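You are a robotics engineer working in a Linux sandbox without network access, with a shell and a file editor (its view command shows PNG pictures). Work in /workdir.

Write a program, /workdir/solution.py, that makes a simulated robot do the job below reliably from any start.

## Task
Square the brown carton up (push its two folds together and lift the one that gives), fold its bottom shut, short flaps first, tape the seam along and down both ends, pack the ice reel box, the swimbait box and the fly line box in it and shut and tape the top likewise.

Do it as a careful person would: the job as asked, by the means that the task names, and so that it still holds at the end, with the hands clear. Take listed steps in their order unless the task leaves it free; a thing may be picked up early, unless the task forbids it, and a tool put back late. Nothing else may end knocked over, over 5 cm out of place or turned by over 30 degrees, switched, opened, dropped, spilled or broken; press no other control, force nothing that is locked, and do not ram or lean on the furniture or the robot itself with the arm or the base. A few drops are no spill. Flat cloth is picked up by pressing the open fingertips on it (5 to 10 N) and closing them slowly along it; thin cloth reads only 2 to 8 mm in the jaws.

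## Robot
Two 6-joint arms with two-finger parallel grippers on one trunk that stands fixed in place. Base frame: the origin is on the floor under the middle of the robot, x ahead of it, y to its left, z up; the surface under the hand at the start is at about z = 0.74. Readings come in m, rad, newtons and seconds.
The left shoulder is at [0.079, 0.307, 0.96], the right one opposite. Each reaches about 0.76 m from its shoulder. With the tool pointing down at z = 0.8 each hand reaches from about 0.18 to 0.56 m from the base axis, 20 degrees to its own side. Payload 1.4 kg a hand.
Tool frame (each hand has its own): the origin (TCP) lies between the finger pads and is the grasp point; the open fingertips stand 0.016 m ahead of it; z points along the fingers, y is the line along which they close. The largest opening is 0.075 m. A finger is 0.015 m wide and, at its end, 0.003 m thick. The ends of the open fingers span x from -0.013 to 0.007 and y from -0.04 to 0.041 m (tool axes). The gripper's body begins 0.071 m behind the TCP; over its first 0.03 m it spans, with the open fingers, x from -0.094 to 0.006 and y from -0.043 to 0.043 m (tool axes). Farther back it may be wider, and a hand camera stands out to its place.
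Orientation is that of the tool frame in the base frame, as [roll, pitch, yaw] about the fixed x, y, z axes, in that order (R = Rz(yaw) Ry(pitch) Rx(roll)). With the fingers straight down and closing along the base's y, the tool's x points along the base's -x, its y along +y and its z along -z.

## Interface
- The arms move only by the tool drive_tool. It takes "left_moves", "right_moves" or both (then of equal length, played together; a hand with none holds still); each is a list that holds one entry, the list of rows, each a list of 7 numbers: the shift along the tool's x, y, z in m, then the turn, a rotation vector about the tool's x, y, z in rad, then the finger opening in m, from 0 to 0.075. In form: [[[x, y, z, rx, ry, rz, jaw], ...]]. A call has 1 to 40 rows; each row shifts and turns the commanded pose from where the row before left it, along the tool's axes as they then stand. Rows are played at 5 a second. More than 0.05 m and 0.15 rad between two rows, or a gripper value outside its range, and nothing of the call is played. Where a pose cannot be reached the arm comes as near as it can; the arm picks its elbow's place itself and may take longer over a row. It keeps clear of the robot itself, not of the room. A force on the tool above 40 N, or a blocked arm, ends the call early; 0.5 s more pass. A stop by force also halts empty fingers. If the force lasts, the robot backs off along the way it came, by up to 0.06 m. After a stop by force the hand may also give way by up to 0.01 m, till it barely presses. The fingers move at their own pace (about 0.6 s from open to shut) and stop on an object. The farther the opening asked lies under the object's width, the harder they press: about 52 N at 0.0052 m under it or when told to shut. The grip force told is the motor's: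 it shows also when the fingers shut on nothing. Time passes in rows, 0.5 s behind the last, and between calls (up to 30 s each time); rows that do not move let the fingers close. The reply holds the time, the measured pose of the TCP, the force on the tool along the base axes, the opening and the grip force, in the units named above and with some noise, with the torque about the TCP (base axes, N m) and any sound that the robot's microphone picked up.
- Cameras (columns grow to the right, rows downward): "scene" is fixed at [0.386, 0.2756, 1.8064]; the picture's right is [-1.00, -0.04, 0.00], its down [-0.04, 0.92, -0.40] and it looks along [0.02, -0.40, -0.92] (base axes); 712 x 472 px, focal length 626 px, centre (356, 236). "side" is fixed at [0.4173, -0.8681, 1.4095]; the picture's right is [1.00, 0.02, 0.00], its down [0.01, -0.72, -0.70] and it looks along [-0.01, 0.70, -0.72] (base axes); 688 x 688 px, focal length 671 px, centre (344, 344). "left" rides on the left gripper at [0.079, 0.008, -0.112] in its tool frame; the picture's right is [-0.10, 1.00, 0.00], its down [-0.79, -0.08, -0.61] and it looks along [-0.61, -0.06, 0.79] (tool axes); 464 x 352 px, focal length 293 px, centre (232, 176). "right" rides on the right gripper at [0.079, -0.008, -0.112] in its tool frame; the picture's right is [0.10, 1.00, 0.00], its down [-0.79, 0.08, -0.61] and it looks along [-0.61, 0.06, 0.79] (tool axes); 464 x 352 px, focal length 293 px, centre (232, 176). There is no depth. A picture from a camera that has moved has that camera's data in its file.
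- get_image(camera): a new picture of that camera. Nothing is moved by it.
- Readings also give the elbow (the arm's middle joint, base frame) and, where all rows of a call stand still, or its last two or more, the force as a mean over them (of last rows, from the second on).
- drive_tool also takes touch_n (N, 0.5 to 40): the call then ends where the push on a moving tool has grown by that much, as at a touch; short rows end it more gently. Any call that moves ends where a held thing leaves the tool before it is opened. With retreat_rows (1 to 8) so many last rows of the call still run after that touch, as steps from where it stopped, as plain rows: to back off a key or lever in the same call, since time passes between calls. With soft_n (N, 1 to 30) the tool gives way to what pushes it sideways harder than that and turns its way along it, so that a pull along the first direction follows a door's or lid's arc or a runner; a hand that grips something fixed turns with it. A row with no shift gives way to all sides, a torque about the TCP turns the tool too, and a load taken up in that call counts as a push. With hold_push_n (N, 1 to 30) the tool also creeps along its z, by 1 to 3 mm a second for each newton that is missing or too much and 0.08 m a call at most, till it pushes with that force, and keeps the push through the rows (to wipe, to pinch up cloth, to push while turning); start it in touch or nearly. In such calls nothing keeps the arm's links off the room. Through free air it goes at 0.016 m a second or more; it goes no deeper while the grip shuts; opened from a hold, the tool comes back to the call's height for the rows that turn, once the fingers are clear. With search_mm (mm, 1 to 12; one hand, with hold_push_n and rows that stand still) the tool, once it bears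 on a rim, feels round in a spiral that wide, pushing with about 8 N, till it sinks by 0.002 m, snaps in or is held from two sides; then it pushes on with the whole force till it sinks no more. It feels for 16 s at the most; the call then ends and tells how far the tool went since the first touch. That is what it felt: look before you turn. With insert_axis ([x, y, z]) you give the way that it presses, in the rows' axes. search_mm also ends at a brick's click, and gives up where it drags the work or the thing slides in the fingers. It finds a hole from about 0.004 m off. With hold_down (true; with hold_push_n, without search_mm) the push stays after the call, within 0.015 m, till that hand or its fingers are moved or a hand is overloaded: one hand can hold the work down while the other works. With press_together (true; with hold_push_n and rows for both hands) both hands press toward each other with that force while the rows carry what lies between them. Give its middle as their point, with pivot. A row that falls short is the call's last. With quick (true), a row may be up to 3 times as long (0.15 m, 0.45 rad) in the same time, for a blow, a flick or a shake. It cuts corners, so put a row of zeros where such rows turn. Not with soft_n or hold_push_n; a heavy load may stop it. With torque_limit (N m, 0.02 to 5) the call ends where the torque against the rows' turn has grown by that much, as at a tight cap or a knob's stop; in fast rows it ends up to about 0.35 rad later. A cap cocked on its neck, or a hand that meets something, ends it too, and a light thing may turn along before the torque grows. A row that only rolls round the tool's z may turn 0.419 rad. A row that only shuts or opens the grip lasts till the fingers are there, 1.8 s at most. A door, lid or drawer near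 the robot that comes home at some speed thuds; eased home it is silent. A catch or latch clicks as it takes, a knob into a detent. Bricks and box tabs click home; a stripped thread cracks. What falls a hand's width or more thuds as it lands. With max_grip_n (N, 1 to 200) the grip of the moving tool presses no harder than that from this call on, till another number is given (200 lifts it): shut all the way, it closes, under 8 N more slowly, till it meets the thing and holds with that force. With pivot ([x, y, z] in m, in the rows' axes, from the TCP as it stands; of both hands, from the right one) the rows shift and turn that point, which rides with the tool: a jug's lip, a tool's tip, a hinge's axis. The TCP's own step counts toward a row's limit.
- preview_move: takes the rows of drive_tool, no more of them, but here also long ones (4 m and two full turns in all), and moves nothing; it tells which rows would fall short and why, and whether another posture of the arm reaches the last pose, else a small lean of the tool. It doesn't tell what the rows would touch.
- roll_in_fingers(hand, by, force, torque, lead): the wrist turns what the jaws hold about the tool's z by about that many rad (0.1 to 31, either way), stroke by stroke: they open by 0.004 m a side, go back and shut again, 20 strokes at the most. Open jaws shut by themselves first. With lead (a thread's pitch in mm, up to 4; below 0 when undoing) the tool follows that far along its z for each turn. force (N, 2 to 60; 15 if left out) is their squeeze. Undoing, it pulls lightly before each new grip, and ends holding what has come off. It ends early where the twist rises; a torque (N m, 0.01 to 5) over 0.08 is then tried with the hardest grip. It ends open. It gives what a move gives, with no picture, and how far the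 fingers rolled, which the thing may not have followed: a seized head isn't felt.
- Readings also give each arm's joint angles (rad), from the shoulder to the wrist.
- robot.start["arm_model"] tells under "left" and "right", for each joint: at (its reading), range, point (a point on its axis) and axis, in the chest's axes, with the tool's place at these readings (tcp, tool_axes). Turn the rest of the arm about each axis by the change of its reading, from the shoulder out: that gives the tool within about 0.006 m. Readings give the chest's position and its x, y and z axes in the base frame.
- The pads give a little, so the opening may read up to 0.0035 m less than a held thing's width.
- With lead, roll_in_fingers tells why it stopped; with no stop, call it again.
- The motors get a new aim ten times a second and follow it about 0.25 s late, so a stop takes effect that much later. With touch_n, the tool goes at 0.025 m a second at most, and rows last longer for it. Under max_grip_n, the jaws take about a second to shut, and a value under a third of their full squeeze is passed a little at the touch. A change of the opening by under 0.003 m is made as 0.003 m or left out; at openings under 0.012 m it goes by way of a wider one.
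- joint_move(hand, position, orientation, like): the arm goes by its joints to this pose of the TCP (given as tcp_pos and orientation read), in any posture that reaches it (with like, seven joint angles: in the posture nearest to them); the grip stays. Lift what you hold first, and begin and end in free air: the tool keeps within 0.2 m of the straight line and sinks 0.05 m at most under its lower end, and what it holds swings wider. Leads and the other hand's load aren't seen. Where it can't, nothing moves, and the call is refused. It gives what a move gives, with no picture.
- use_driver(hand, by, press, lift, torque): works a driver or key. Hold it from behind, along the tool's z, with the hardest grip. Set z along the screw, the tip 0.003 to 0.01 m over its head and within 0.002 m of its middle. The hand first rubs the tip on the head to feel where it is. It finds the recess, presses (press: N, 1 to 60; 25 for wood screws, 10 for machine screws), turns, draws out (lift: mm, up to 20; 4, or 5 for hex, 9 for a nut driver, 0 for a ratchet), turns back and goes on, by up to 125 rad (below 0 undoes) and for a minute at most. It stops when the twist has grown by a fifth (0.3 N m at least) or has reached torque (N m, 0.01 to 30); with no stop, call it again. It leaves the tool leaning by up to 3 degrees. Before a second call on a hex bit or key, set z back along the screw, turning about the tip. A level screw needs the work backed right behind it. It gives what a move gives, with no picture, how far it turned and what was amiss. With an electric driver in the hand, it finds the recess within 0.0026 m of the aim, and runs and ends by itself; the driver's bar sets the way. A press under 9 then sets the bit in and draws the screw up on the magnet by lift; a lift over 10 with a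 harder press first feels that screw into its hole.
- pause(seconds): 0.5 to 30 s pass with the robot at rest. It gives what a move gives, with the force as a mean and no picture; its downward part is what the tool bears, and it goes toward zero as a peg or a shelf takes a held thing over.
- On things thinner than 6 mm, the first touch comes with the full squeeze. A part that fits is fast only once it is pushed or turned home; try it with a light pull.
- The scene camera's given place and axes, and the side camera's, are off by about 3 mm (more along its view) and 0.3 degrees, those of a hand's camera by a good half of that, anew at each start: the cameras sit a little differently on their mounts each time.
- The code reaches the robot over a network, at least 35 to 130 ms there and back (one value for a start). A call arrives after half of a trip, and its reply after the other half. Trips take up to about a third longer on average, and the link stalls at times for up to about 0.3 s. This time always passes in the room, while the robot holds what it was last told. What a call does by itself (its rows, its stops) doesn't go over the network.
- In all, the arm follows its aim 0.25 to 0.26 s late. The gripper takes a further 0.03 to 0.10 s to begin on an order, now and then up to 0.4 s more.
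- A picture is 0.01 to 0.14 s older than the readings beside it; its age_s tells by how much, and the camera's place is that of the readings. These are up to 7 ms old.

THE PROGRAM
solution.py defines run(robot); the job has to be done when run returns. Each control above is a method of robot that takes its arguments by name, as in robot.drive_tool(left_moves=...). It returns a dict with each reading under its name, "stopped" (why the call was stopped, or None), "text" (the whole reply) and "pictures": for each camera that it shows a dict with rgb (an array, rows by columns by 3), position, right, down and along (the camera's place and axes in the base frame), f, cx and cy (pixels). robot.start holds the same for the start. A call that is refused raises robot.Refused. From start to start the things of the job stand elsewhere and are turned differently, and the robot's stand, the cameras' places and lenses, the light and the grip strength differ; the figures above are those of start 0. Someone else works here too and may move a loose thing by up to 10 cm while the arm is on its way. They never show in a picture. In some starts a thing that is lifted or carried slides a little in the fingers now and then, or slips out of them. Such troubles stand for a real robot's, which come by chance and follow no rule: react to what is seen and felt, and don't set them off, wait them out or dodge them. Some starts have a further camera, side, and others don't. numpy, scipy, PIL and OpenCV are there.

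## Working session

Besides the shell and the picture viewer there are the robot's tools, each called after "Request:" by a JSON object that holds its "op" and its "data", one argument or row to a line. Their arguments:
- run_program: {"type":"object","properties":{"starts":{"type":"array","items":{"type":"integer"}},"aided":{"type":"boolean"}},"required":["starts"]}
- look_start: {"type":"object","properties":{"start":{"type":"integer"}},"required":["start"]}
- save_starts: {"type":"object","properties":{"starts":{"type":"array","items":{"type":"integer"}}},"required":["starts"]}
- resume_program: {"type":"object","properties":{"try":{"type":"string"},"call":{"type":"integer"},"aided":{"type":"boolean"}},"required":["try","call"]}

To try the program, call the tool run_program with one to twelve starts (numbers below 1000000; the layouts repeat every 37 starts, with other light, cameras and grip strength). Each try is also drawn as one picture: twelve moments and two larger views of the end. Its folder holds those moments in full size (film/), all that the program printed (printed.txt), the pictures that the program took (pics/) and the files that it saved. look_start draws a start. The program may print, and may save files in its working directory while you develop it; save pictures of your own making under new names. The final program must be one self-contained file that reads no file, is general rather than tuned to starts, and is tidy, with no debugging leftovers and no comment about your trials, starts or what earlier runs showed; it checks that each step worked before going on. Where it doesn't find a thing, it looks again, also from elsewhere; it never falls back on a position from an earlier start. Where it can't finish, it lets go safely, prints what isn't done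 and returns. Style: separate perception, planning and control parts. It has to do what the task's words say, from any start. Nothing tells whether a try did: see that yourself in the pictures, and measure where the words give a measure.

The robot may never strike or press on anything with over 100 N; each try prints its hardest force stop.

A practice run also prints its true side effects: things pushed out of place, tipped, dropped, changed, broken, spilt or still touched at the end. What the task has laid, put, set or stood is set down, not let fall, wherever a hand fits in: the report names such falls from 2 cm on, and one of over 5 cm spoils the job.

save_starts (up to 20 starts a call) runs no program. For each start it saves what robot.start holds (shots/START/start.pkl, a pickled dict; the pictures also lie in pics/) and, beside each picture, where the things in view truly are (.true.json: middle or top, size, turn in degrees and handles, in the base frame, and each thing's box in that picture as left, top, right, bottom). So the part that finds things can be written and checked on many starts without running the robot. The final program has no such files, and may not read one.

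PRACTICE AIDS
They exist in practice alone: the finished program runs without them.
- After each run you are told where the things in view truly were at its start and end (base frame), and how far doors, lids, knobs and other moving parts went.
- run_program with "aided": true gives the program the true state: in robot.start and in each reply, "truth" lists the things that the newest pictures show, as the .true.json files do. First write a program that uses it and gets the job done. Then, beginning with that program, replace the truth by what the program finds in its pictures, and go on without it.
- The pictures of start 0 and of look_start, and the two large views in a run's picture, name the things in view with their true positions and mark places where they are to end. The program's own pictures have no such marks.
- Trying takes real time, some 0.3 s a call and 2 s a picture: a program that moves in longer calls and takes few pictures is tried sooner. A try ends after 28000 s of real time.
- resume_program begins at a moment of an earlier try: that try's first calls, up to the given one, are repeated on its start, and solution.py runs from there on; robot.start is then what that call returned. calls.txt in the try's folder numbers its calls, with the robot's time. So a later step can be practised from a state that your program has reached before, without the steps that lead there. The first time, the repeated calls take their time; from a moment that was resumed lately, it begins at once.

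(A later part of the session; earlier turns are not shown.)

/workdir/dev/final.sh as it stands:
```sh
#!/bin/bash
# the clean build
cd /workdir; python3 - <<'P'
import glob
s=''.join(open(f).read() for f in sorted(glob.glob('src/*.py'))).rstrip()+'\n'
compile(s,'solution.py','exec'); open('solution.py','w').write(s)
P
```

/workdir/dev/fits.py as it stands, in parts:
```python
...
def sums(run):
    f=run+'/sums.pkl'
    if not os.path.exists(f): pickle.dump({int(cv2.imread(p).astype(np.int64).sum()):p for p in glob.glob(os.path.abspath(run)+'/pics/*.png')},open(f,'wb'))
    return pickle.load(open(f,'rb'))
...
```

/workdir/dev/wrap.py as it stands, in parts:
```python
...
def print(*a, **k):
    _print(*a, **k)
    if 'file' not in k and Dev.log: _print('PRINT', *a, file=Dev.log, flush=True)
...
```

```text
truly, at the end (base frame, m): brown carton middle [0.477, -0.123, 0.792], turned -40.0 degrees; brown carton back wall middle [0.384, -0.246, 0.792], turned to 92.6 degrees (shut 90.0, open 0.0); brown carton back top flap middle [0.408, -0.216, 0.843], turned to 90.3 degrees (shut 90.0, open 0.0); red tape gun middle [0.466, -0.399, 0.769], turned 11.0 degrees; brown carton right top flap middle [0.486, -0.232, 0.839], turned to 90.0 degrees (shut 90.0, open 0.0); brown carton left top flap middle [0.375, -0.136, 0.839], turned to 90.0 degrees (shut 90.0, open 0.0); brown carton right wall middle [0.517, -0.256, 0.792], turned to 87.4 degrees (shut 90.0, open 0.0); brown carton front top flap middle [0.453, -0.152, 0.843], turned to 90.3 degrees (shut 90.0, open 0.0); brown carton left wall middle [0.344, -0.113, 0.792], turned to 87.4 degrees (shut 90.0, open 0.0)
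truly, parts that move: brown carton back bottom flap turns from 90 (shut) to 0 (open) degrees: 0 at the start, 0 to 90.3 on the way, 90 at the end; brown carton right bottom flap turns from 90 (shut) to 0 (open) degrees: -0 at the start, -1 to 149 on the way, 89.7 at the end; brown carton left bottom flap turns from 90 (shut) to 0 (open) degrees: 0 at the start, -5.3 to 146.9 on the way, 89.7 at the end; brown carton front bottom flap turns from 90 (shut) to 0 (open) degrees: 0 at the start, -1.2 to 90.3 on the way, 90 at the end; brown carton back wall turns from 90 (shut) to 0 (open) degrees: 178 at the start, 45 to 178 on the way, 92.6 at the end; brown carton left wall turns from 90 (shut) to 0 (open) degrees: 2 at the start, 2 to 135 on the way, 87.4 at the end; brown carton back top flap turns from 90 (shut) to 0 (open) degrees: 0 at the start, -1.4 to 90.3 on the way, 90.3 at the end; brown carton left top flap turns from 90 (shut) to 0 (open) degrees: 0 at the start, 0 to 147.4 on the way, 90 at the end
The carton is packed and taped shut.

start 204: the program ran to its end; ended at 1221 s after 672 calls; force stops 0; side effects: none; picture: runs/100_start204/film.png
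truly, at the start (base frame, m): ice reel box middle [0.385, 0.248, 0.76], turned -47.0 degrees; brown carton inside top [0.528, 0.03, 0.818], turned 175.0 degrees; swimbait box middle [0.501, 0.204, 0.755], turned -113.0 degrees; fly line box middle [0.616, 0.187, 0.757], turned 130.0 degrees; brown carton back top flap middle [0.368, -0.09, 0.751], turned to 0.0 degrees (shut 90.0, open 0.0); brown carton right top flap middle [0.333, -0.083, 0.744], turned to -0.0 degrees (shut 90.0, open 0.0); brown carton back wall middle [0.375, -0.001, 0.751], turned to 178.0 degrees (shut 90.0, open 0.0); brown carton right wall middle [0.34, 0.001, 0.744], turned to 2.0 degrees (shut 90.0, open 0.0); brown carton right bottom flap middle [0.347, 0.086, 0.744], turned to -0.0 degrees (shut 90.0, open 0.0); brown carton back bottom flap middle [0.382, 0.087, 0.751], turned to 0.0 degrees (shut 90.0, open 0.0); brown carton front top flap middle [0.517, -0.102, 0.742], turned to 0.0 degrees (shut 90.0, open 0.0); brown carton left top flap middle [0.552, -0.102, 0.748], turned to 0.0 degrees (shut 90.0, open 0.0); brown carton left wall middle [0.559, -0.017, 0.748], turned to 2.0 degrees (shut 90.0, open 0.0); brown carton front bottom flap middle [0.532, 0.075, 0.742], turned to 0.0 degrees (shut 90.0, open 0.0); brown carton left bottom flap middle [0.566, 0.068, 0.748], turned to 0.0 degrees (shut 90.0, open 0.0); red tape gun middle [0.514, -0.446, 0.769], turned 10.0 degrees
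truly, at the end (base frame, m): brown carton middle [0.479, -0.113, 0.792], turned -40.0 degrees; brown carton back top flap middle [0.409, -0.205, 0.843], turned to 90.3 degrees (shut 90.0, open 0.0); brown carton back wall middle [0.384, -0.235, 0.792], turned to 92.6 degrees (shut 90.0, open 0.0); brown carton right top flap middle [0.487, -0.223, 0.839], turned to 90.1 degrees (shut 90.0, open 0.0); red tape gun middle [0.517, -0.447, 0.769], turned 10.0 degrees; brown carton left top flap middle [0.376, -0.125, 0.839], turned to 90.0 degrees (shut 90.0, open 0.0); brown carton right wall middle [0.517, -0.247, 0.792], turned to 87.4 degrees (shut 90.0, open 0.0); brown carton front top flap middle [0.454, -0.142, 0.843], turned to 90.3 degrees (shut 90.0, open 0.0); brown carton back bottom flap middle [0.409, -0.205, 0.742], turned to 90.0 degrees (shut 90.0, open 0.0); brown carton left wall middle [0.346, -0.102, 0.792], turned to 87.4 degrees (shut 90.0, open 0.0)
truly, parts that move: brown carton back top flap turns from 90 (shut) to 0 (open) degrees: 0 at the start, -0.7 to 90.3 on the way, 90.3 at the end; brown carton right top flap turns from 90 (shut) to 0 (open) degrees: -0 at the start, -5.2 to 145.1 on the way, 90.1 at the end; brown carton back wall turns from 90 (shut) to 0 (open) degrees: 178 at the start, 45 to 178 on the way, 92.6 at the end; brown carton right wall turns from 90 (shut) to 0 (open) degrees: 2 at the start, 2 to 135 on the way, 87.4 at the end; brown carton right bottom flap turns from 90 (shut) to 0 (open) degrees: -0 at the start, -0.6 to 145.4 on the way, 89.7 at the end; brown carton back bottom flap turns from 90 (shut) to 0 (open) degrees: 0 at the start, 0 to 90.3 on the way, 90 at the end; brown carton front top flap turns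 from 90 (shut) to 0 (open) degrees: 0 at the start, 0 to 90.4 on the way, 90.3 at the end; brown carton left top flap turns from 90 (shut) to 0 (open) degrees: 0 at the start, 0 to 145.2 on the way, 90 at the end
The carton is packed and taped shut.

start 205: the program ran to its end; ended at 1269 s after 753 calls; force stops 0; side effects: none; picture: runs/100_start205/film.png
truly, at the start (base frame, m): brown carton middle [0.45, -0.042, 0.742], turned -69.0 degrees; ice reel box middle [0.36, 0.321, 0.76], turned 58.0 degrees; brown carton inside top [0.409, -0.058, 0.818], turned -69.0 degrees; swimbait box middle [0.4, 0.188, 0.755], turned 105.0 degrees; fly line box middle [0.543, 0.208, 0.757], turned 125.0 degrees; brown carton left bottom flap middle [0.358, -0.04, 0.748], turned to 0.0 degrees (shut 90.0, open 0.0); brown carton front bottom flap middle [0.367, -0.074, 0.742], turned to 0.0 degrees (shut 90.0, open 0.0); brown carton left wall middle [0.438, -0.009, 0.748], turned to 2.0 degrees (shut 90.0, open 0.0); brown carton left top flap middle [0.517, 0.021, 0.748], turned to 0.0 degrees (shut 90.0, open 0.0); brown carton back bottom flap middle [0.421, -0.214, 0.751], turned to 0.0 degrees (shut 90.0, open 0.0); brown carton front top flap middle [0.533, -0.01, 0.742], turned to 0.0 degrees (shut 90.0, open 0.0); brown carton right bottom flap middle [0.438, -0.245, 0.744], turned to -0.0 degrees (shut 90.0, open 0.0); brown carton back wall middle [0.504, -0.182, 0.751], turned to 178.0 degrees (shut 90.0, open 0.0); brown carton right wall middle [0.517, -0.215, 0.744], turned to 2.0 degrees (shut 90.0, open 0.0); brown carton back top flap middle [0.587, -0.15, 0.751], turned to 0.0 degrees (shut 90.0, open 0.0); brown carton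 right top flap middle [0.596, -0.184, 0.744], turned to -0.0 degrees (shut 90.0, open 0.0)
truly, at the end (base frame, m): brown carton middle [0.466, -0.126, 0.792], turned -38.0 degrees; brown carton back top flap middle [0.399, -0.22, 0.843], turned to 90.3 degrees (shut 90.0, open 0.0); red tape gun middle [0.41, -0.399, 0.769], turned 11.0 degrees; brown carton back wall middle [0.376, -0.25, 0.792], turned to 92.6 degrees (shut 90.0, open 0.0); brown carton right top flap middle [0.478, -0.235, 0.839], turned to 90.2 degrees (shut 90.0, open 0.0); brown carton left top flap middle [0.364, -0.141, 0.839], turned to 90.3 degrees (shut 90.0, open 0.0); brown carton front top flap middle [0.442, -0.156, 0.843], turned to 90.3 degrees (shut 90.0, open 0.0); brown carton right wall middle [0.508, -0.258, 0.792], turned to 87.4 degrees (shut 90.0, open 0.0)
truly, parts that move: brown carton left bottom flap turns from 90 (shut) to 0 (open) degrees: 0 at the start, -5.2 to 144.8 on the way, 89.7 at the end; brown carton front bottom flap turns from 90 (shut) to 0 (open) degrees: 0 at the start, 0 to 90.3 on the way, 90 at the end; brown carton left wall turns from 90 (shut) to 0 (open) degrees: 2 at the start, 2 to 135 on the way, 87.4 at the end; brown carton left top flap turns from 90 (shut) to 0 (open) degrees: 0 at the start, -0.1 to 148.2 on the way, 90.3 at the end; brown carton back bottom flap turns from 90 (shut) to 0 (open) degrees: 0 at the start, 0 to 90.3 on the way, 90 at the end; brown carton front top flap turns from 90 (shut) to 0 (open) degrees: 0 at the start, 0 to 90.4 on the way, 90.3 at the end; brown carton right bottom flap turns from 90 (shut) to 0 (open) degrees: -0 at the start, -0.2 to 147.4 on the way, 89.7 at the end; brown carton back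 wall turns from 90 (shut) to 0 (open) degrees: 178 at the start, 45 to 178 on the way, 92.6 at the end
trying again: the ice reel box is not where it was
The carton is packed and taped shut.

start 206: the program ran to its end; ended at 1169 s after 668 calls; force stops 0; side effects: none; picture: runs/100_start206/film.png
truly, at the start (base frame, m): ice reel box middle [0.36, 0.138, 0.76], turned -50.0 degrees; brown carton inside top [0.33, -0.198, 0.818], turned -78.0 degrees; swimbait box middle [0.523, 0.118, 0.755], turned -87.0 degrees; fly line box middle [0.596, -0.004, 0.757], turned 175.0 degrees; brown carton left wall middle [0.366, -0.154, 0.748], turned to 2.0 degrees (shut 90.0, open 0.0); brown carton left bottom flap middle [0.283, -0.172, 0.748], turned to 0.0 degrees (shut 90.0, open 0.0); brown carton front bottom flap middle [0.287, -0.207, 0.742], turned to 0.0 degrees (shut 90.0, open 0.0); brown carton left top flap middle [0.45, -0.137, 0.748], turned to 0.0 degrees (shut 90.0, open 0.0); brown carton front top flap middle [0.461, -0.17, 0.742], turned to 0.0 degrees (shut 90.0, open 0.0); brown carton back wall middle [0.405, -0.335, 0.751], turned to 178.0 degrees (shut 90.0, open 0.0); brown carton back bottom flap middle [0.318, -0.354, 0.751], turned to 0.0 degrees (shut 90.0, open 0.0); brown carton right wall middle [0.412, -0.37, 0.744], turned to 2.0 degrees (shut 90.0, open 0.0); brown carton back top flap middle [0.492, -0.317, 0.751], turned to 0.0 degrees (shut 90.0, open 0.0); brown carton right bottom flap middle [0.329, -0.387, 0.744], turned to -0.0 degrees (shut 90.0, open 0.0); brown carton right top flap middle [0.495, -0.352, 0.744], turned to -0.0 degrees (shut 90.0, open 0.0); red tape gun middle [0.464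, -0.546, 0.769], turned 10.0 degrees
truly, at the end (base frame, m): brown carton middle [0.47, -0.124, 0.792], turned -39.0 degrees; brown carton back wall middle [0.38, -0.249, 0.792], turned to 92.6 degrees (shut 90.0, open 0.0); brown carton back top flap middle [0.403, -0.219, 0.843], turned to 90.3 degrees (shut 90.0, open 0.0)
truly, parts that move: brown carton left wall turns from 90 (shut) to 0 (open) degrees: 2 at the start, 2 to 135 on the way, 87.4 at the end; brown carton left bottom flap turns from 90 (shut) to 0 (open) degrees: 0 at the start, -5.3 to 147.8 on the way, 89.7 at the end; brown carton front bottom flap turns from 90 (shut) to 0 (open) degrees: 0 at the start, -0.7 to 90.3 on the way, 90.2 at the end; brown carton left top flap turns from 90 (shut) to 0 (open) degrees: 0 at the start, 0 to 146 on the way, 90 at the end; brown carton front top flap turns from 90 (shut) to 0 (open) degrees: 0 at the start, 0 to 90.3 on the way, 90.3 at the end; brown carton back wall turns from 90 (shut) to 0 (open) degrees: 178 at the start, 45 to 178 on the way, 92.6 at the end; brown carton back bottom flap turns from 90 (shut) to 0 (open) degrees: 0 at the start, 0 to 90.3 on the way, 90 at the end; brown carton right wall turns from 90 (shut) to 0 (open) degrees: 2 at the start, 2 to 135 on the way, 87.4 at the end
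The carton is packed and taped shut.

start 207: the program ran to its end; ended at 1308 s after 734 calls; force stops 0; side effects: none; picture: runs/100_start207/film.png
truly, at the start (base frame, m): brown carton middle [0.387, -0.055, 0.742], turned -68.0 degrees; ice reel box middle [0.411, 0.157, 0.76], turned -82.0 degrees; brown carton inside top [0.345, -0.072, 0.818], turned -68.0 degrees; swimbait box middle [0.596, 0.135, 0.755], turned -114.0 degrees; fly line box middle [0.534, 0.308, 0.757], turned -68.0 degrees; brown carton front bottom flap middle [0.304, -0.088, 0.742], turned to 0.0 degrees (shut 90.0, open 0.0); brown carton left bottom flap middle [0.295, -0.054, 0.748], turned to 0.0 degrees (shut 90.0, open 0.0); brown carton back bottom flap middle [0.359, -0.227, 0.751], turned to 0.0 degrees (shut 90.0, open 0.0); brown carton left wall middle [0.374, -0.023, 0.748], turned to 2.0 degrees (shut 90.0, open 0.0); brown carton back wall middle [0.442, -0.195, 0.751], turned to 178.0 degrees (shut 90.0, open 0.0); brown carton right bottom flap middle [0.376, -0.259, 0.744], turned to -0.0 degrees (shut 90.0, open 0.0); brown carton right wall middle [0.455, -0.228, 0.744], turned to 2.0 degrees (shut 90.0, open 0.0); brown carton left top flap middle [0.453, 0.009, 0.748], turned to 0.0 degrees (shut 90.0, open 0.0); brown carton front top flap middle [0.47, -0.023, 0.742], turned to 0.0 degrees (shut 90.0, open 0.0); brown carton back top flap middle [0.525, -0.162, 0.751], turned to 0.0 degrees (shut 90.0, open 0.0); brown carton right top flap middle [0.534, -0.196, 0.744], turned to -0.0 degrees (shut 90.0, open 0.0)
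truly, at the end (base frame, m): brown carton middle [0.465, -0.12, 0.792], turned -38.0 degrees; brown carton back top flap middle [0.399, -0.215, 0.843], turned to 90.3 degrees (shut 90.0, open 0.0); red tape gun middle [0.417, -0.45, 0.769], turned 11.0 degrees; brown carton back wall middle [0.375, -0.245, 0.792], turned to 92.6 degrees (shut 90.0, open 0.0); brown carton right top flap middle [0.477, -0.229, 0.839], turned to 90.1 degrees (shut 90.0, open 0.0); brown carton left top flap middle [0.363, -0.135, 0.839], turned to 90.3 degrees (shut 90.0, open 0.0); brown carton front top flap middle [0.441, -0.15, 0.843], turned to 90.3 degrees (shut 90.0, open 0.0)
truly, parts that move: brown carton front bottom flap turns from 90 (shut) to 0 (open) degrees: 0 at the start, -1.5 to 90.3 on the way, 90 at the end; brown carton left bottom flap turns from 90 (shut) to 0 (open) degrees: 0 at the start, -5.3 to 150.3 on the way, 89.7 at the end; brown carton back bottom flap turns from 90 (shut) to 0 (open) degrees: 0 at the start, 0 to 90.3 on the way, 90 at the end; brown carton left wall turns from 90 (shut) to 0 (open) degrees: 2 at the start, 2 to 135 on the way, 87.4 at the end; brown carton back wall turns from 90 (shut) to 0 (open) degrees: 178 at the start, 45 to 178 on the way, 92.6 at the end; brown carton right bottom flap turns from 90 (shut) to 0 (open) degrees: -0 at the start, -0.2 to 146.6 on the way, 89.7 at the end; brown carton right wall turns from 90 (shut) to 0 (open) degrees: 2 at the start, 2 to 135 on the way, 87.4 at the end; brown carton left top flap turns from 90 (shut) to 0 (open) degrees: 0 at the start, -1.5 to 149.1 on the way, 90.3 at the end
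trying again: the ice reel box has slipped out of the fingers
The carton is packed and taped shut.

start 208: the program ran to its end; ended at 1289 s after 758 calls; force stops 0; side effects: none; picture: runs/100_start208/film.png
truly, at the start (base frame, m): brown carton middle [0.44, -0.095, 0.742], turned -90.0 degrees; ice reel box middle [0.359, 0.189, 0.76], turned 97.0 degrees; brown carton inside top [0.395, -0.095, 0.818], turned -90.0 degrees; swimbait box middle [0.571, 0.227, 0.755], turned -9.0 degrees; fly line box middle [0.593, 0.119, 0.757], turned 122.0 degrees; brown carton back bottom flap middle [0.351, -0.245, 0.751], turned to 0.0 degrees (shut 90.0, open 0.0); brown carton front bottom flap middle [0.351, -0.095, 0.742], turned to 0.0 degrees (shut 90.0, open 0.0); brown carton left bottom flap middle [0.355, -0.06, 0.748], turned to 0.0 degrees (shut 90.0, open 0.0); brown carton back wall middle [0.44, -0.245, 0.751], turned to 178.0 degrees (shut 90.0, open 0.0); brown carton right bottom flap middle [0.355, -0.28, 0.744], turned to -0.0 degrees (shut 90.0, open 0.0); brown carton left wall middle [0.44, -0.06, 0.748], turned to 2.0 degrees (shut 90.0, open 0.0); brown carton right wall middle [0.44, -0.28, 0.744], turned to 2.0 degrees (shut 90.0, open 0.0); brown carton back top flap middle [0.529, -0.245, 0.751], turned to 0.0 degrees (shut 90.0, open 0.0); brown carton front top flap middle [0.529, -0.095, 0.742], turned to 0.0 degrees (shut 90.0, open 0.0); brown carton left top flap middle [0.525, -0.06, 0.748], turned to 0.0 degrees (shut 90.0, open 0.0); brown carton right top flap middle [0.525, -0.28, 0.744], turned to -0.0 degrees (shut 90.0, open 0.0)
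truly, at the end (base frame, m): brown carton middle [0.472, -0.122, 0.792], turned -41.0 degrees
truly, parts that move: brown carton back bottom flap turns from 90 (shut) to 0 (open) degrees: 0 at the start, -0.1 to 90.3 on the way, 90 at the end; brown carton front bottom flap turns from 90 (shut) to 0 (open) degrees: 0 at the start, -1.5 to 90.3 on the way, 90 at the end; brown carton left bottom flap turns from 90 (shut) to 0 (open) degrees: 0 at the start, -5.3 to 146.4 on the way, 89.7 at the end; brown carton back wall turns from 90 (shut) to 0 (open) degrees: 178 at the start, 45 to 178 on the way, 92.6 at the end; brown carton right bottom flap turns from 90 (shut) to 0 (open) degrees: -0 at the start, -0.7 to 147 on the way, 89.7 at the end; brown carton left wall turns from 90 (shut) to 0 (open) degrees: 2 at the start, 2 to 135 on the way, 87.4 at the end; brown carton right wall turns from 90 (shut) to 0 (open) degrees: 2 at the start, 2 to 135 on the way, 87.4 at the end; brown carton back top flap turns from 90 (shut) to 0 (open) degrees: 0 at the start, -0.8 to 90.4 on the way, 90.3 at the end
The carton is packed and taped shut.

start 209: the program ran to its end; ended at 1139 s after 647 calls; force stops 0; side effects: none; picture: runs/100_start209/film.png
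truly, at the start (base frame, m): brown carton middle [0.405, -0.07, 0.742], turned -98.0 degrees; ice reel box middle [0.431, 0.128, 0.76], turned 173.0 degrees; brown carton inside top [0.361, -0.063, 0.818], turned -98.0 degrees; swimbait box middle [0.524, 0.296, 0.755], turned 167.0 degrees; fly line box middle [0.589, 0.112, 0.757], turned -52.0 degrees; brown carton back wall middle [0.383, -0.218, 0.751], turned to 178.0 degrees (shut 90.0, open 0.0); brown carton back bottom flap middle [0.295, -0.205, 0.751], turned to 0.0 degrees (shut 90.0, open 0.0); brown carton right wall middle [0.378, -0.253, 0.744], turned to 2.0 degrees (shut 90.0, open 0.0); brown carton right bottom flap middle [0.294, -0.24, 0.744], turned to -0.0 degrees (shut 90.0, open 0.0); brown carton back top flap middle [0.471, -0.231, 0.751], turned to 0.0 degrees (shut 90.0, open 0.0); brown carton front bottom flap middle [0.317, -0.057, 0.742], turned to 0.0 degrees (shut 90.0, open 0.0); brown carton left wall middle [0.41, -0.035, 0.748], turned to 2.0 degrees (shut 90.0, open 0.0); brown carton right top flap middle [0.462, -0.265, 0.744], turned to -0.0 degrees (shut 90.0, open 0.0); brown carton left bottom flap middle [0.326, -0.023, 0.748], turned to 0.0 degrees (shut 90.0, open 0.0); brown carton front top flap middle [0.493, -0.083, 0.742], turned to 0.0 degrees (shut 90.0, open 0.0); brown carton left top flap middle [0.494, -0.047, 0.748], turned to 0.0 degrees (shut 90.0, open 0.0)
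truly, at the end (base frame, m): brown carton middle [0.462, -0.125, 0.792], turned -36.0 degrees; brown carton back wall middle [0.376, -0.252, 0.792], turned to 92.6 degrees (shut 90.0, open 0.0); red tape gun middle [0.465, -0.45, 0.769], turned 11.0 degrees; brown carton back top flap middle [0.399, -0.222, 0.843], turned to 90.3 degrees (shut 90.0, open 0.0)
truly, parts that move: brown carton back wall turns from 90 (shut) to 0 (open) degrees: 178 at the start, 45 to 178 on the way, 92.6 at the end; brown carton back bottom flap turns from 90 (shut) to 0 (open) degrees: 0 at the start, 0 to 90.3 on the way, 90 at the end; brown carton right wall turns from 90 (shut) to 0 (open) degrees: 2 at the start, 2 to 135 on the way, 87.4 at the end; brown carton right bottom flap turns from 90 (shut) to 0 (open) degrees: -0 at the start, -0.5 to 148.2 on the way, 89.7 at the end; brown carton back top flap turns from 90 (shut) to 0 (open) degrees: 0 at the start, -1.1 to 90.3 on the way, 90.3 at the end; brown carton front bottom flap turns from 90 (shut) to 0 (open) degrees: 0 at the start, 0 to 90.3 on the way, 90 at the end; brown carton left wall turns from 90 (shut) to 0 (open) degrees: 2 at the start, 2 to 135 on the way, 87.4 at the end; brown carton right top flap turns from 90 (shut) to 0 (open) degrees: -0 at the start, -5.3 to 147.5 on the way, 90.1 at the end
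The carton is packed and taped shut.

start 210: the program ran to its end; ended at 1294 s after 735 calls; force stops 0; side effects: none; picture: runs/100_start210/film.png
truly, at the start (base frame, m): brown carton middle [0.331, -0.094, 0.742], turned -71.0 degrees; ice reel box middle [0.379, 0.107, 0.76], turned -167.0 degrees; brown carton inside top [0.288, -0.109, 0.818], turned -71.0 degrees; swimbait box middle [0.554, 0.142, 0.755], turned 85.0 degrees; fly line box middle [0.411, 0.234, 0.757], turned -142.0 degrees; brown carton front bottom flap middle [0.247, -0.123, 0.742], turned to 0.0 degrees (shut 90.0, open 0.0); brown carton left bottom flap middle [0.239, -0.089, 0.748], turned to 0.0 degrees (shut 90.0, open 0.0); brown carton left wall middle [0.319, -0.061, 0.748], turned to 2.0 degrees (shut 90.0, open 0.0); brown carton back wall middle [0.379, -0.236, 0.751], turned to 178.0 degrees (shut 90.0, open 0.0); brown carton back bottom flap middle [0.295, -0.265, 0.751], turned to 0.0 degrees (shut 90.0, open 0.0); brown carton left top flap middle [0.399, -0.033, 0.748], turned to 0.0 degrees (shut 90.0, open 0.0); brown carton front top flap middle [0.415, -0.065, 0.742], turned to 0.0 degrees (shut 90.0, open 0.0); brown carton right bottom flap middle [0.31, -0.297, 0.744], turned to -0.0 degrees (shut 90.0, open 0.0); brown carton right wall middle [0.391, -0.269, 0.744], turned to 2.0 degrees (shut 90.0, open 0.0); brown carton back top flap middle [0.463, -0.207, 0.751], turned to 0.0 degrees (shut 90.0, open 0.0); brown carton right top flap middle [0.471, -0.242, 0.744], turned to -0.0 degrees (shut 90.0, open 0.0)
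truly, at the end (base frame, m): brown carton middle [0.463, -0.12, 0.792], turned -40.0 degrees; brown carton back top flap middle [0.394, -0.212, 0.843], turned to 90.3 degrees (shut 90.0, open 0.0); red tape gun middle [0.416, -0.499, 0.769], turned 11.0 degrees; brown carton back wall middle [0.369, -0.241, 0.792], turned to 92.6 degrees (shut 90.0, open 0.0); brown carton right top flap middle [0.471, -0.23, 0.839], turned to 90.1 degrees (shut 90.0, open 0.0); brown carton left top flap middle [0.361, -0.132, 0.839], turned to 90.0 degrees (shut 90.0, open 0.0); brown carton front top flap middle [0.438, -0.149, 0.843], turned to 90.3 degrees (shut 90.0, open 0.0); brown carton right wall middle [0.501, -0.253, 0.792], turned to 87.4 degrees (shut 90.0, open 0.0)
truly, parts that move: brown carton front bottom flap turns from 90 (shut) to 0 (open) degrees: 0 at the start, -1.5 to 90.3 on the way, 90 at the end; brown carton left bottom flap turns from 90 (shut) to 0 (open) degrees: 0 at the start, -5.2 to 146 on the way, 89.7 at the end; brown carton left wall turns from 90 (shut) to 0 (open) degrees: 2 at the start, 2 to 135 on the way, 87.4 at the end; brown carton back wall turns from 90 (shut) to 0 (open) degrees: 178 at the start, 45 to 178 on the way, 92.6 at the end; brown carton back bottom flap turns from 90 (shut) to 0 (open) degrees: 0 at the start, 0 to 90.3 on the way, 90 at the end; brown carton left top flap turns from 90 (shut) to 0 (open) degrees: 0 at the start, 0 to 146.3 on the way, 90 at the end; brown carton front top flap turns from 90 (shut) to 0 (open) degrees: 0 at the start, -0.9 to 90.3 on the way, 90.3 at the end; brown carton right bottom flap turns from 90 (shut) to 0 (open) degrees: -0 at the start, -0 to 147.4 on the way, 89.7 at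 the end
trying again: the fly line box has slipped out of the fingers
The carton is packed and taped shut.

start 211: the program ran to its end; ended at 1111 s after 630 calls; force stops 0; side effects: none; picture: runs/100_start211/film.png
truly, at the start (base frame, m): ice reel box middle [0.309, 0.175, 0.76], turned 73.0 degrees; brown carton inside top [0.366, -0.171, 0.818], turned -101.0 degrees; swimbait box middle [0.257, -0.04, 0.755], turned -105.0 degrees; fly line box middle [0.534, 0.068, 0.757], turned 28.0 degrees; brown carton back bottom flap middle [0.294, -0.31, 0.751], turned to 0.0 degrees (shut 90.0, open 0.0); brown carton front bottom flap middle [0.322, -0.163, 0.742], turned to 0.0 degrees (shut 90.0, open 0.0); brown carton left bottom flap middle [0.333, -0.129, 0.748], turned to 0.0 degrees (shut 90.0, open 0.0); brown carton back wall middle [0.381, -0.327, 0.751], turned to 178.0 degrees (shut 90.0, open 0.0); brown carton right bottom flap middle [0.291, -0.345, 0.744], turned to -0.0 degrees (shut 90.0, open 0.0); brown carton left wall middle [0.416, -0.145, 0.748], turned to 2.0 degrees (shut 90.0, open 0.0); brown carton right wall middle [0.374, -0.362, 0.744], turned to 2.0 degrees (shut 90.0, open 0.0); brown carton back top flap middle [0.468, -0.344, 0.751], turned to 0.0 degrees (shut 90.0, open 0.0); brown carton front top flap middle [0.497, -0.197, 0.742], turned to 0.0 degrees (shut 90.0, open 0.0); brown carton left top flap middle [0.5, -0.162, 0.748], turned to 0.0 degrees (shut 90.0, open 0.0); brown carton right top flap middle [0.458, -0.378, 0.744], turned to -0.0 degrees (shut 90.0, open 0.0); carton leaflet middle [0.685, -0.251, 0.873], turned -99.0 degrees
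truly, at the end (base frame, m): brown carton middle [0.47, -0.13, 0.792], turned -41.0 degrees; brown carton back top flap middle [0.399, -0.221, 0.843], turned to 90.3 degrees (shut 90.0, open 0.0); brown carton right top flap middle [0.476, -0.24, 0.839], turned to 90.1 degrees (shut 90.0, open 0.0); brown carton back wall middle [0.373, -0.249, 0.792], turned to 92.6 degrees (shut 90.0, open 0.0); brown carton left top flap middle [0.368, -0.14, 0.839], turned to 90.1 degrees (shut 90.0, open 0.0); brown carton front top flap middle [0.445, -0.159, 0.843], turned to 90.3 degrees (shut 90.0, open 0.0); brown carton right wall middle [0.506, -0.264, 0.792], turned to 87.4 degrees (shut 90.0, open 0.0); brown carton left wall middle [0.338, -0.116, 0.792], turned to 87.4 degrees (shut 90.0, open 0.0); brown carton back bottom flap middle [0.399, -0.221, 0.742], turned to 90.0 degrees (shut 90.0, open 0.0); red tape gun middle [0.371, -0.596, 0.769], turned 11.0 degrees
truly, parts that move: brown carton back bottom flap turns from 90 (shut) to 0 (open) degrees: 0 at the start, 0 to 90.3 on the way, 90 at the end; brown carton front bottom flap turns from 90 (shut) to 0 (open) degrees: 0 at the start, -1.5 to 90.3 on the way, 90 at the end; brown carton left bottom flap turns from 90 (shut) to 0 (open) degrees: 0 at the start, -5.2 to 146.5 on the way, 89.7 at the end; brown carton back wall turns from 90 (shut) to 0 (open) degrees: 178 at the start, 45 to 178 on the way, 92.6 at the end; brown carton right bottom flap turns from 90 (shut) to 0 (open) degrees: -0 at the start, -0 to 146.1 on the way, 89.7 at the end; brown carton left wall turns from 90 (shut) to 0 (open) degrees: 2 at the start, 2 to 135 on the way, 87.4 at the end; brown carton right wall turns from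 90 (shut) to 0 (open) degrees: 2 at the start, 2 to 135 on the way, 87.4 at the end; brown carton back top flap turns from 90 (shut) to 0 (open) degrees: 0 at the start, -1.2 to 90.4 on the way, 90.3 at the end
The carton is packed and taped shut.
```

```bash
cd /workdir && cp solution.py /workdir/clean_100.py; cat dev/tapeview.py; ls runs/100_start200 runs/100_start200/film; ls runs/100_start200/pics | tail -14; tail -22 runs/100_start200/calls.txt | cut -c1-150
```

```text
"""tapeview.py run... : rectified faces as inspect_tape saw them"""
import sys
__name__='lib';exec(open('/workdir/dev/fits.py').read())
import re
def tape_records(run):
    calls=[int(l[1:].split()[0]) for l in open(run+'/log.txt') if 'inspect_tape' in l and '| l[' in l]
    R=records(run)
    return [next(r for r in R if r[0]>c and r[1]=='refined' and r[4].name==CARTON) for c in calls]
def unrolled(u,v):
    """u along the tape from the -x wall's foot to the +x wall's foot"""
    L=OUTSIDE[0]/2
    x=np.clip(u,-L,L);z=LID-np.maximum(np.abs(u)-L,0)
    n=np.where((np.abs(u)>L)[:,None],np.sign(u)[:,None]*X,Z)
    return np.column_stack([x,v,z]),n
def strips(r):
    views=views_of(r[3]);c=r[6];out=[]
    us,vs=np.arange(-.215,.215,.001),np.arange(-.075,.075,.001)
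    u,v=grid(us,vs);p,n=unrolled(u,v);p=apply(c.frame,p);n=n@c.frame[:3,:3].T
    for w in views:
        ok=w.clear_to(p,())&(dot(unit(w.frame[:3,3]-p),n)>.1)
        im=(sample(w.rgb,w.project(p))*ok[:,None]).reshape(len(us),len(vs),3).transpose(1,0,2)[...,::-1]
        im=np.ascontiguousarray(np.uint8(im));cv2.putText(im,w.camera,(3,12),0,.4,(0,255,255));out.append(im)
    return np.hstack(out+[0*out[0]]*(4-len(out)))
if len(sys.argv)>1 and 'tapeview' in sys.argv[0]:
    cv2.imwrite('/workdir/v/a.jpg',np.vstack([strips(r) for run in sys.argv[1:] for r in tape_records(run)]))
runs/100_start200:
calls.txt
film
film.png
pics
printed.txt
solution.py

runs/100_start200/film:
00_0s.png
01_196s.png
02_482s.png
03_608s.png
04_690s.png
05_781s.png
06_864s.png
07_919s.png
08_967s.png
09_1005s.png
10_1093s.png
11_1123s.png
630_left.json
630_left.png
632_scene.json
632_scene.png
633_side.json
633_side.png
634_right.json
634_right.png
643_scene.json
643_scene.png
644_side.json
644_side.png
645_right.json
645_right.png
603 1093.3 s get_image
604 1097.6 s drive_tool
605 1097.7 s get_image
606 1100.9 s drive_tool
607 1101.0 s get_image
608 1104.3 s drive_tool
609 1104.3 s get_image
610 1104.5 s get_image
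611 1104.6 s get_image
612 1106.4 s drive_tool
613 1108.2 s drive_tool
614 1109.6 s drive_tool
615 1111.4 s drive_tool
616 1113.1 s drive_tool
617 1114.3 s drive_tool
618 1115.9 s drive_tool
619 1117.1 s drive_tool
620 1117.2 s get_image
621 1117.3 s get_image
622 1117.5 s get_image
623 1120.6 s drive_tool
624 1122.8 s drive_tool
```

View /workdir/runs/100_start201/film.png

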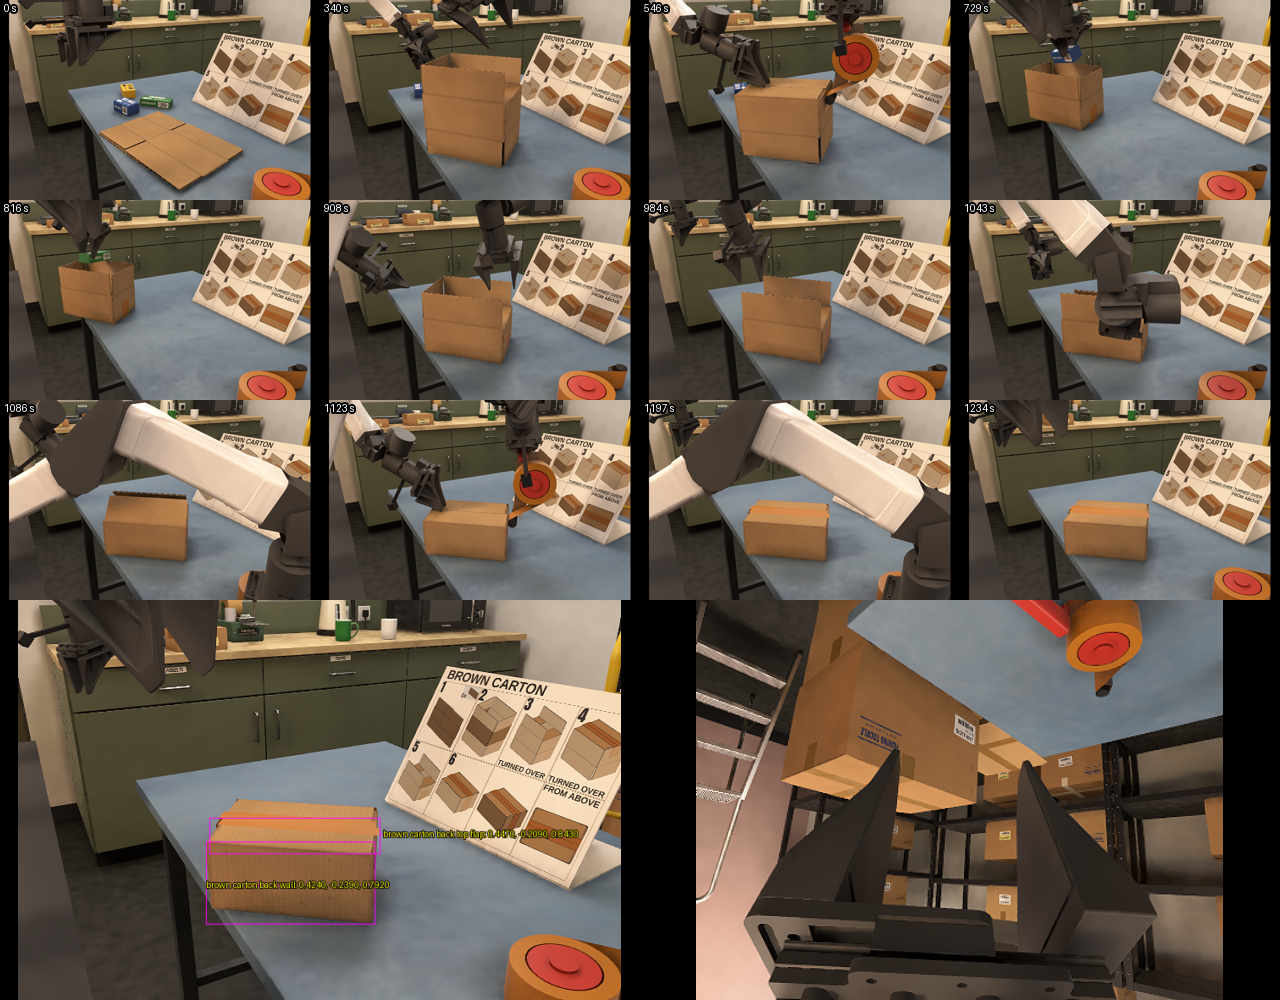

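```bash
cd /workdir; cat > dev/ends.py <<'EOF'
"""ends.py run... : the two close views of each tape inspection of clean runs -> v/a.jpg"""
import sys,glob,os,cv2,numpy as np
rows=[]
for run in sys.argv[1:]:
    P=sorted((int(os.path.basename(f).split('_')[0]),os.path.basename(f).split('_')[1][:-4],f) for f in glob.glob(run+'/pics/*.png'))
    ims=[]
    for i in range(1,len(P)-2):
        a,b,c=P[i:i+3]
        if a[1] in('side','scene') and b[1]=='right' and c[1]=='left' and b[0]-a[0]>1 and c[0]-b[0]>1 and a[0]>250 and P[i-2 if a[1]=='side' else i-1][1]=='right':
            ims.append((b,c))
    row=[]
    for pair in ims[:1]+ims[-1:]:
        for n,cam,f in pair:
            im=cv2.resize(cv2.imread(f)[:290,30:434],(323,232),interpolation=cv2.INTER_AREA);cv2.putText(im,f'{run.split("start")[1]} {n} /{len(ims)}',(3,14),0,.5,(0,255,255));row.append(im)
    if row: rows.append(np.hstack(row))
    else: print('none',run)
cv2.imwrite('/workdir/v/a.jpg',np.vstack(rows),[1,88])
EOF
python3 dev/ends.py runs/100_start20[0-5] && cp v/a.jpg v/b.jpg && python3 dev/ends.py runs/100_start20[6-9] runs/100_start21[01]
```

```text
(no output)
```

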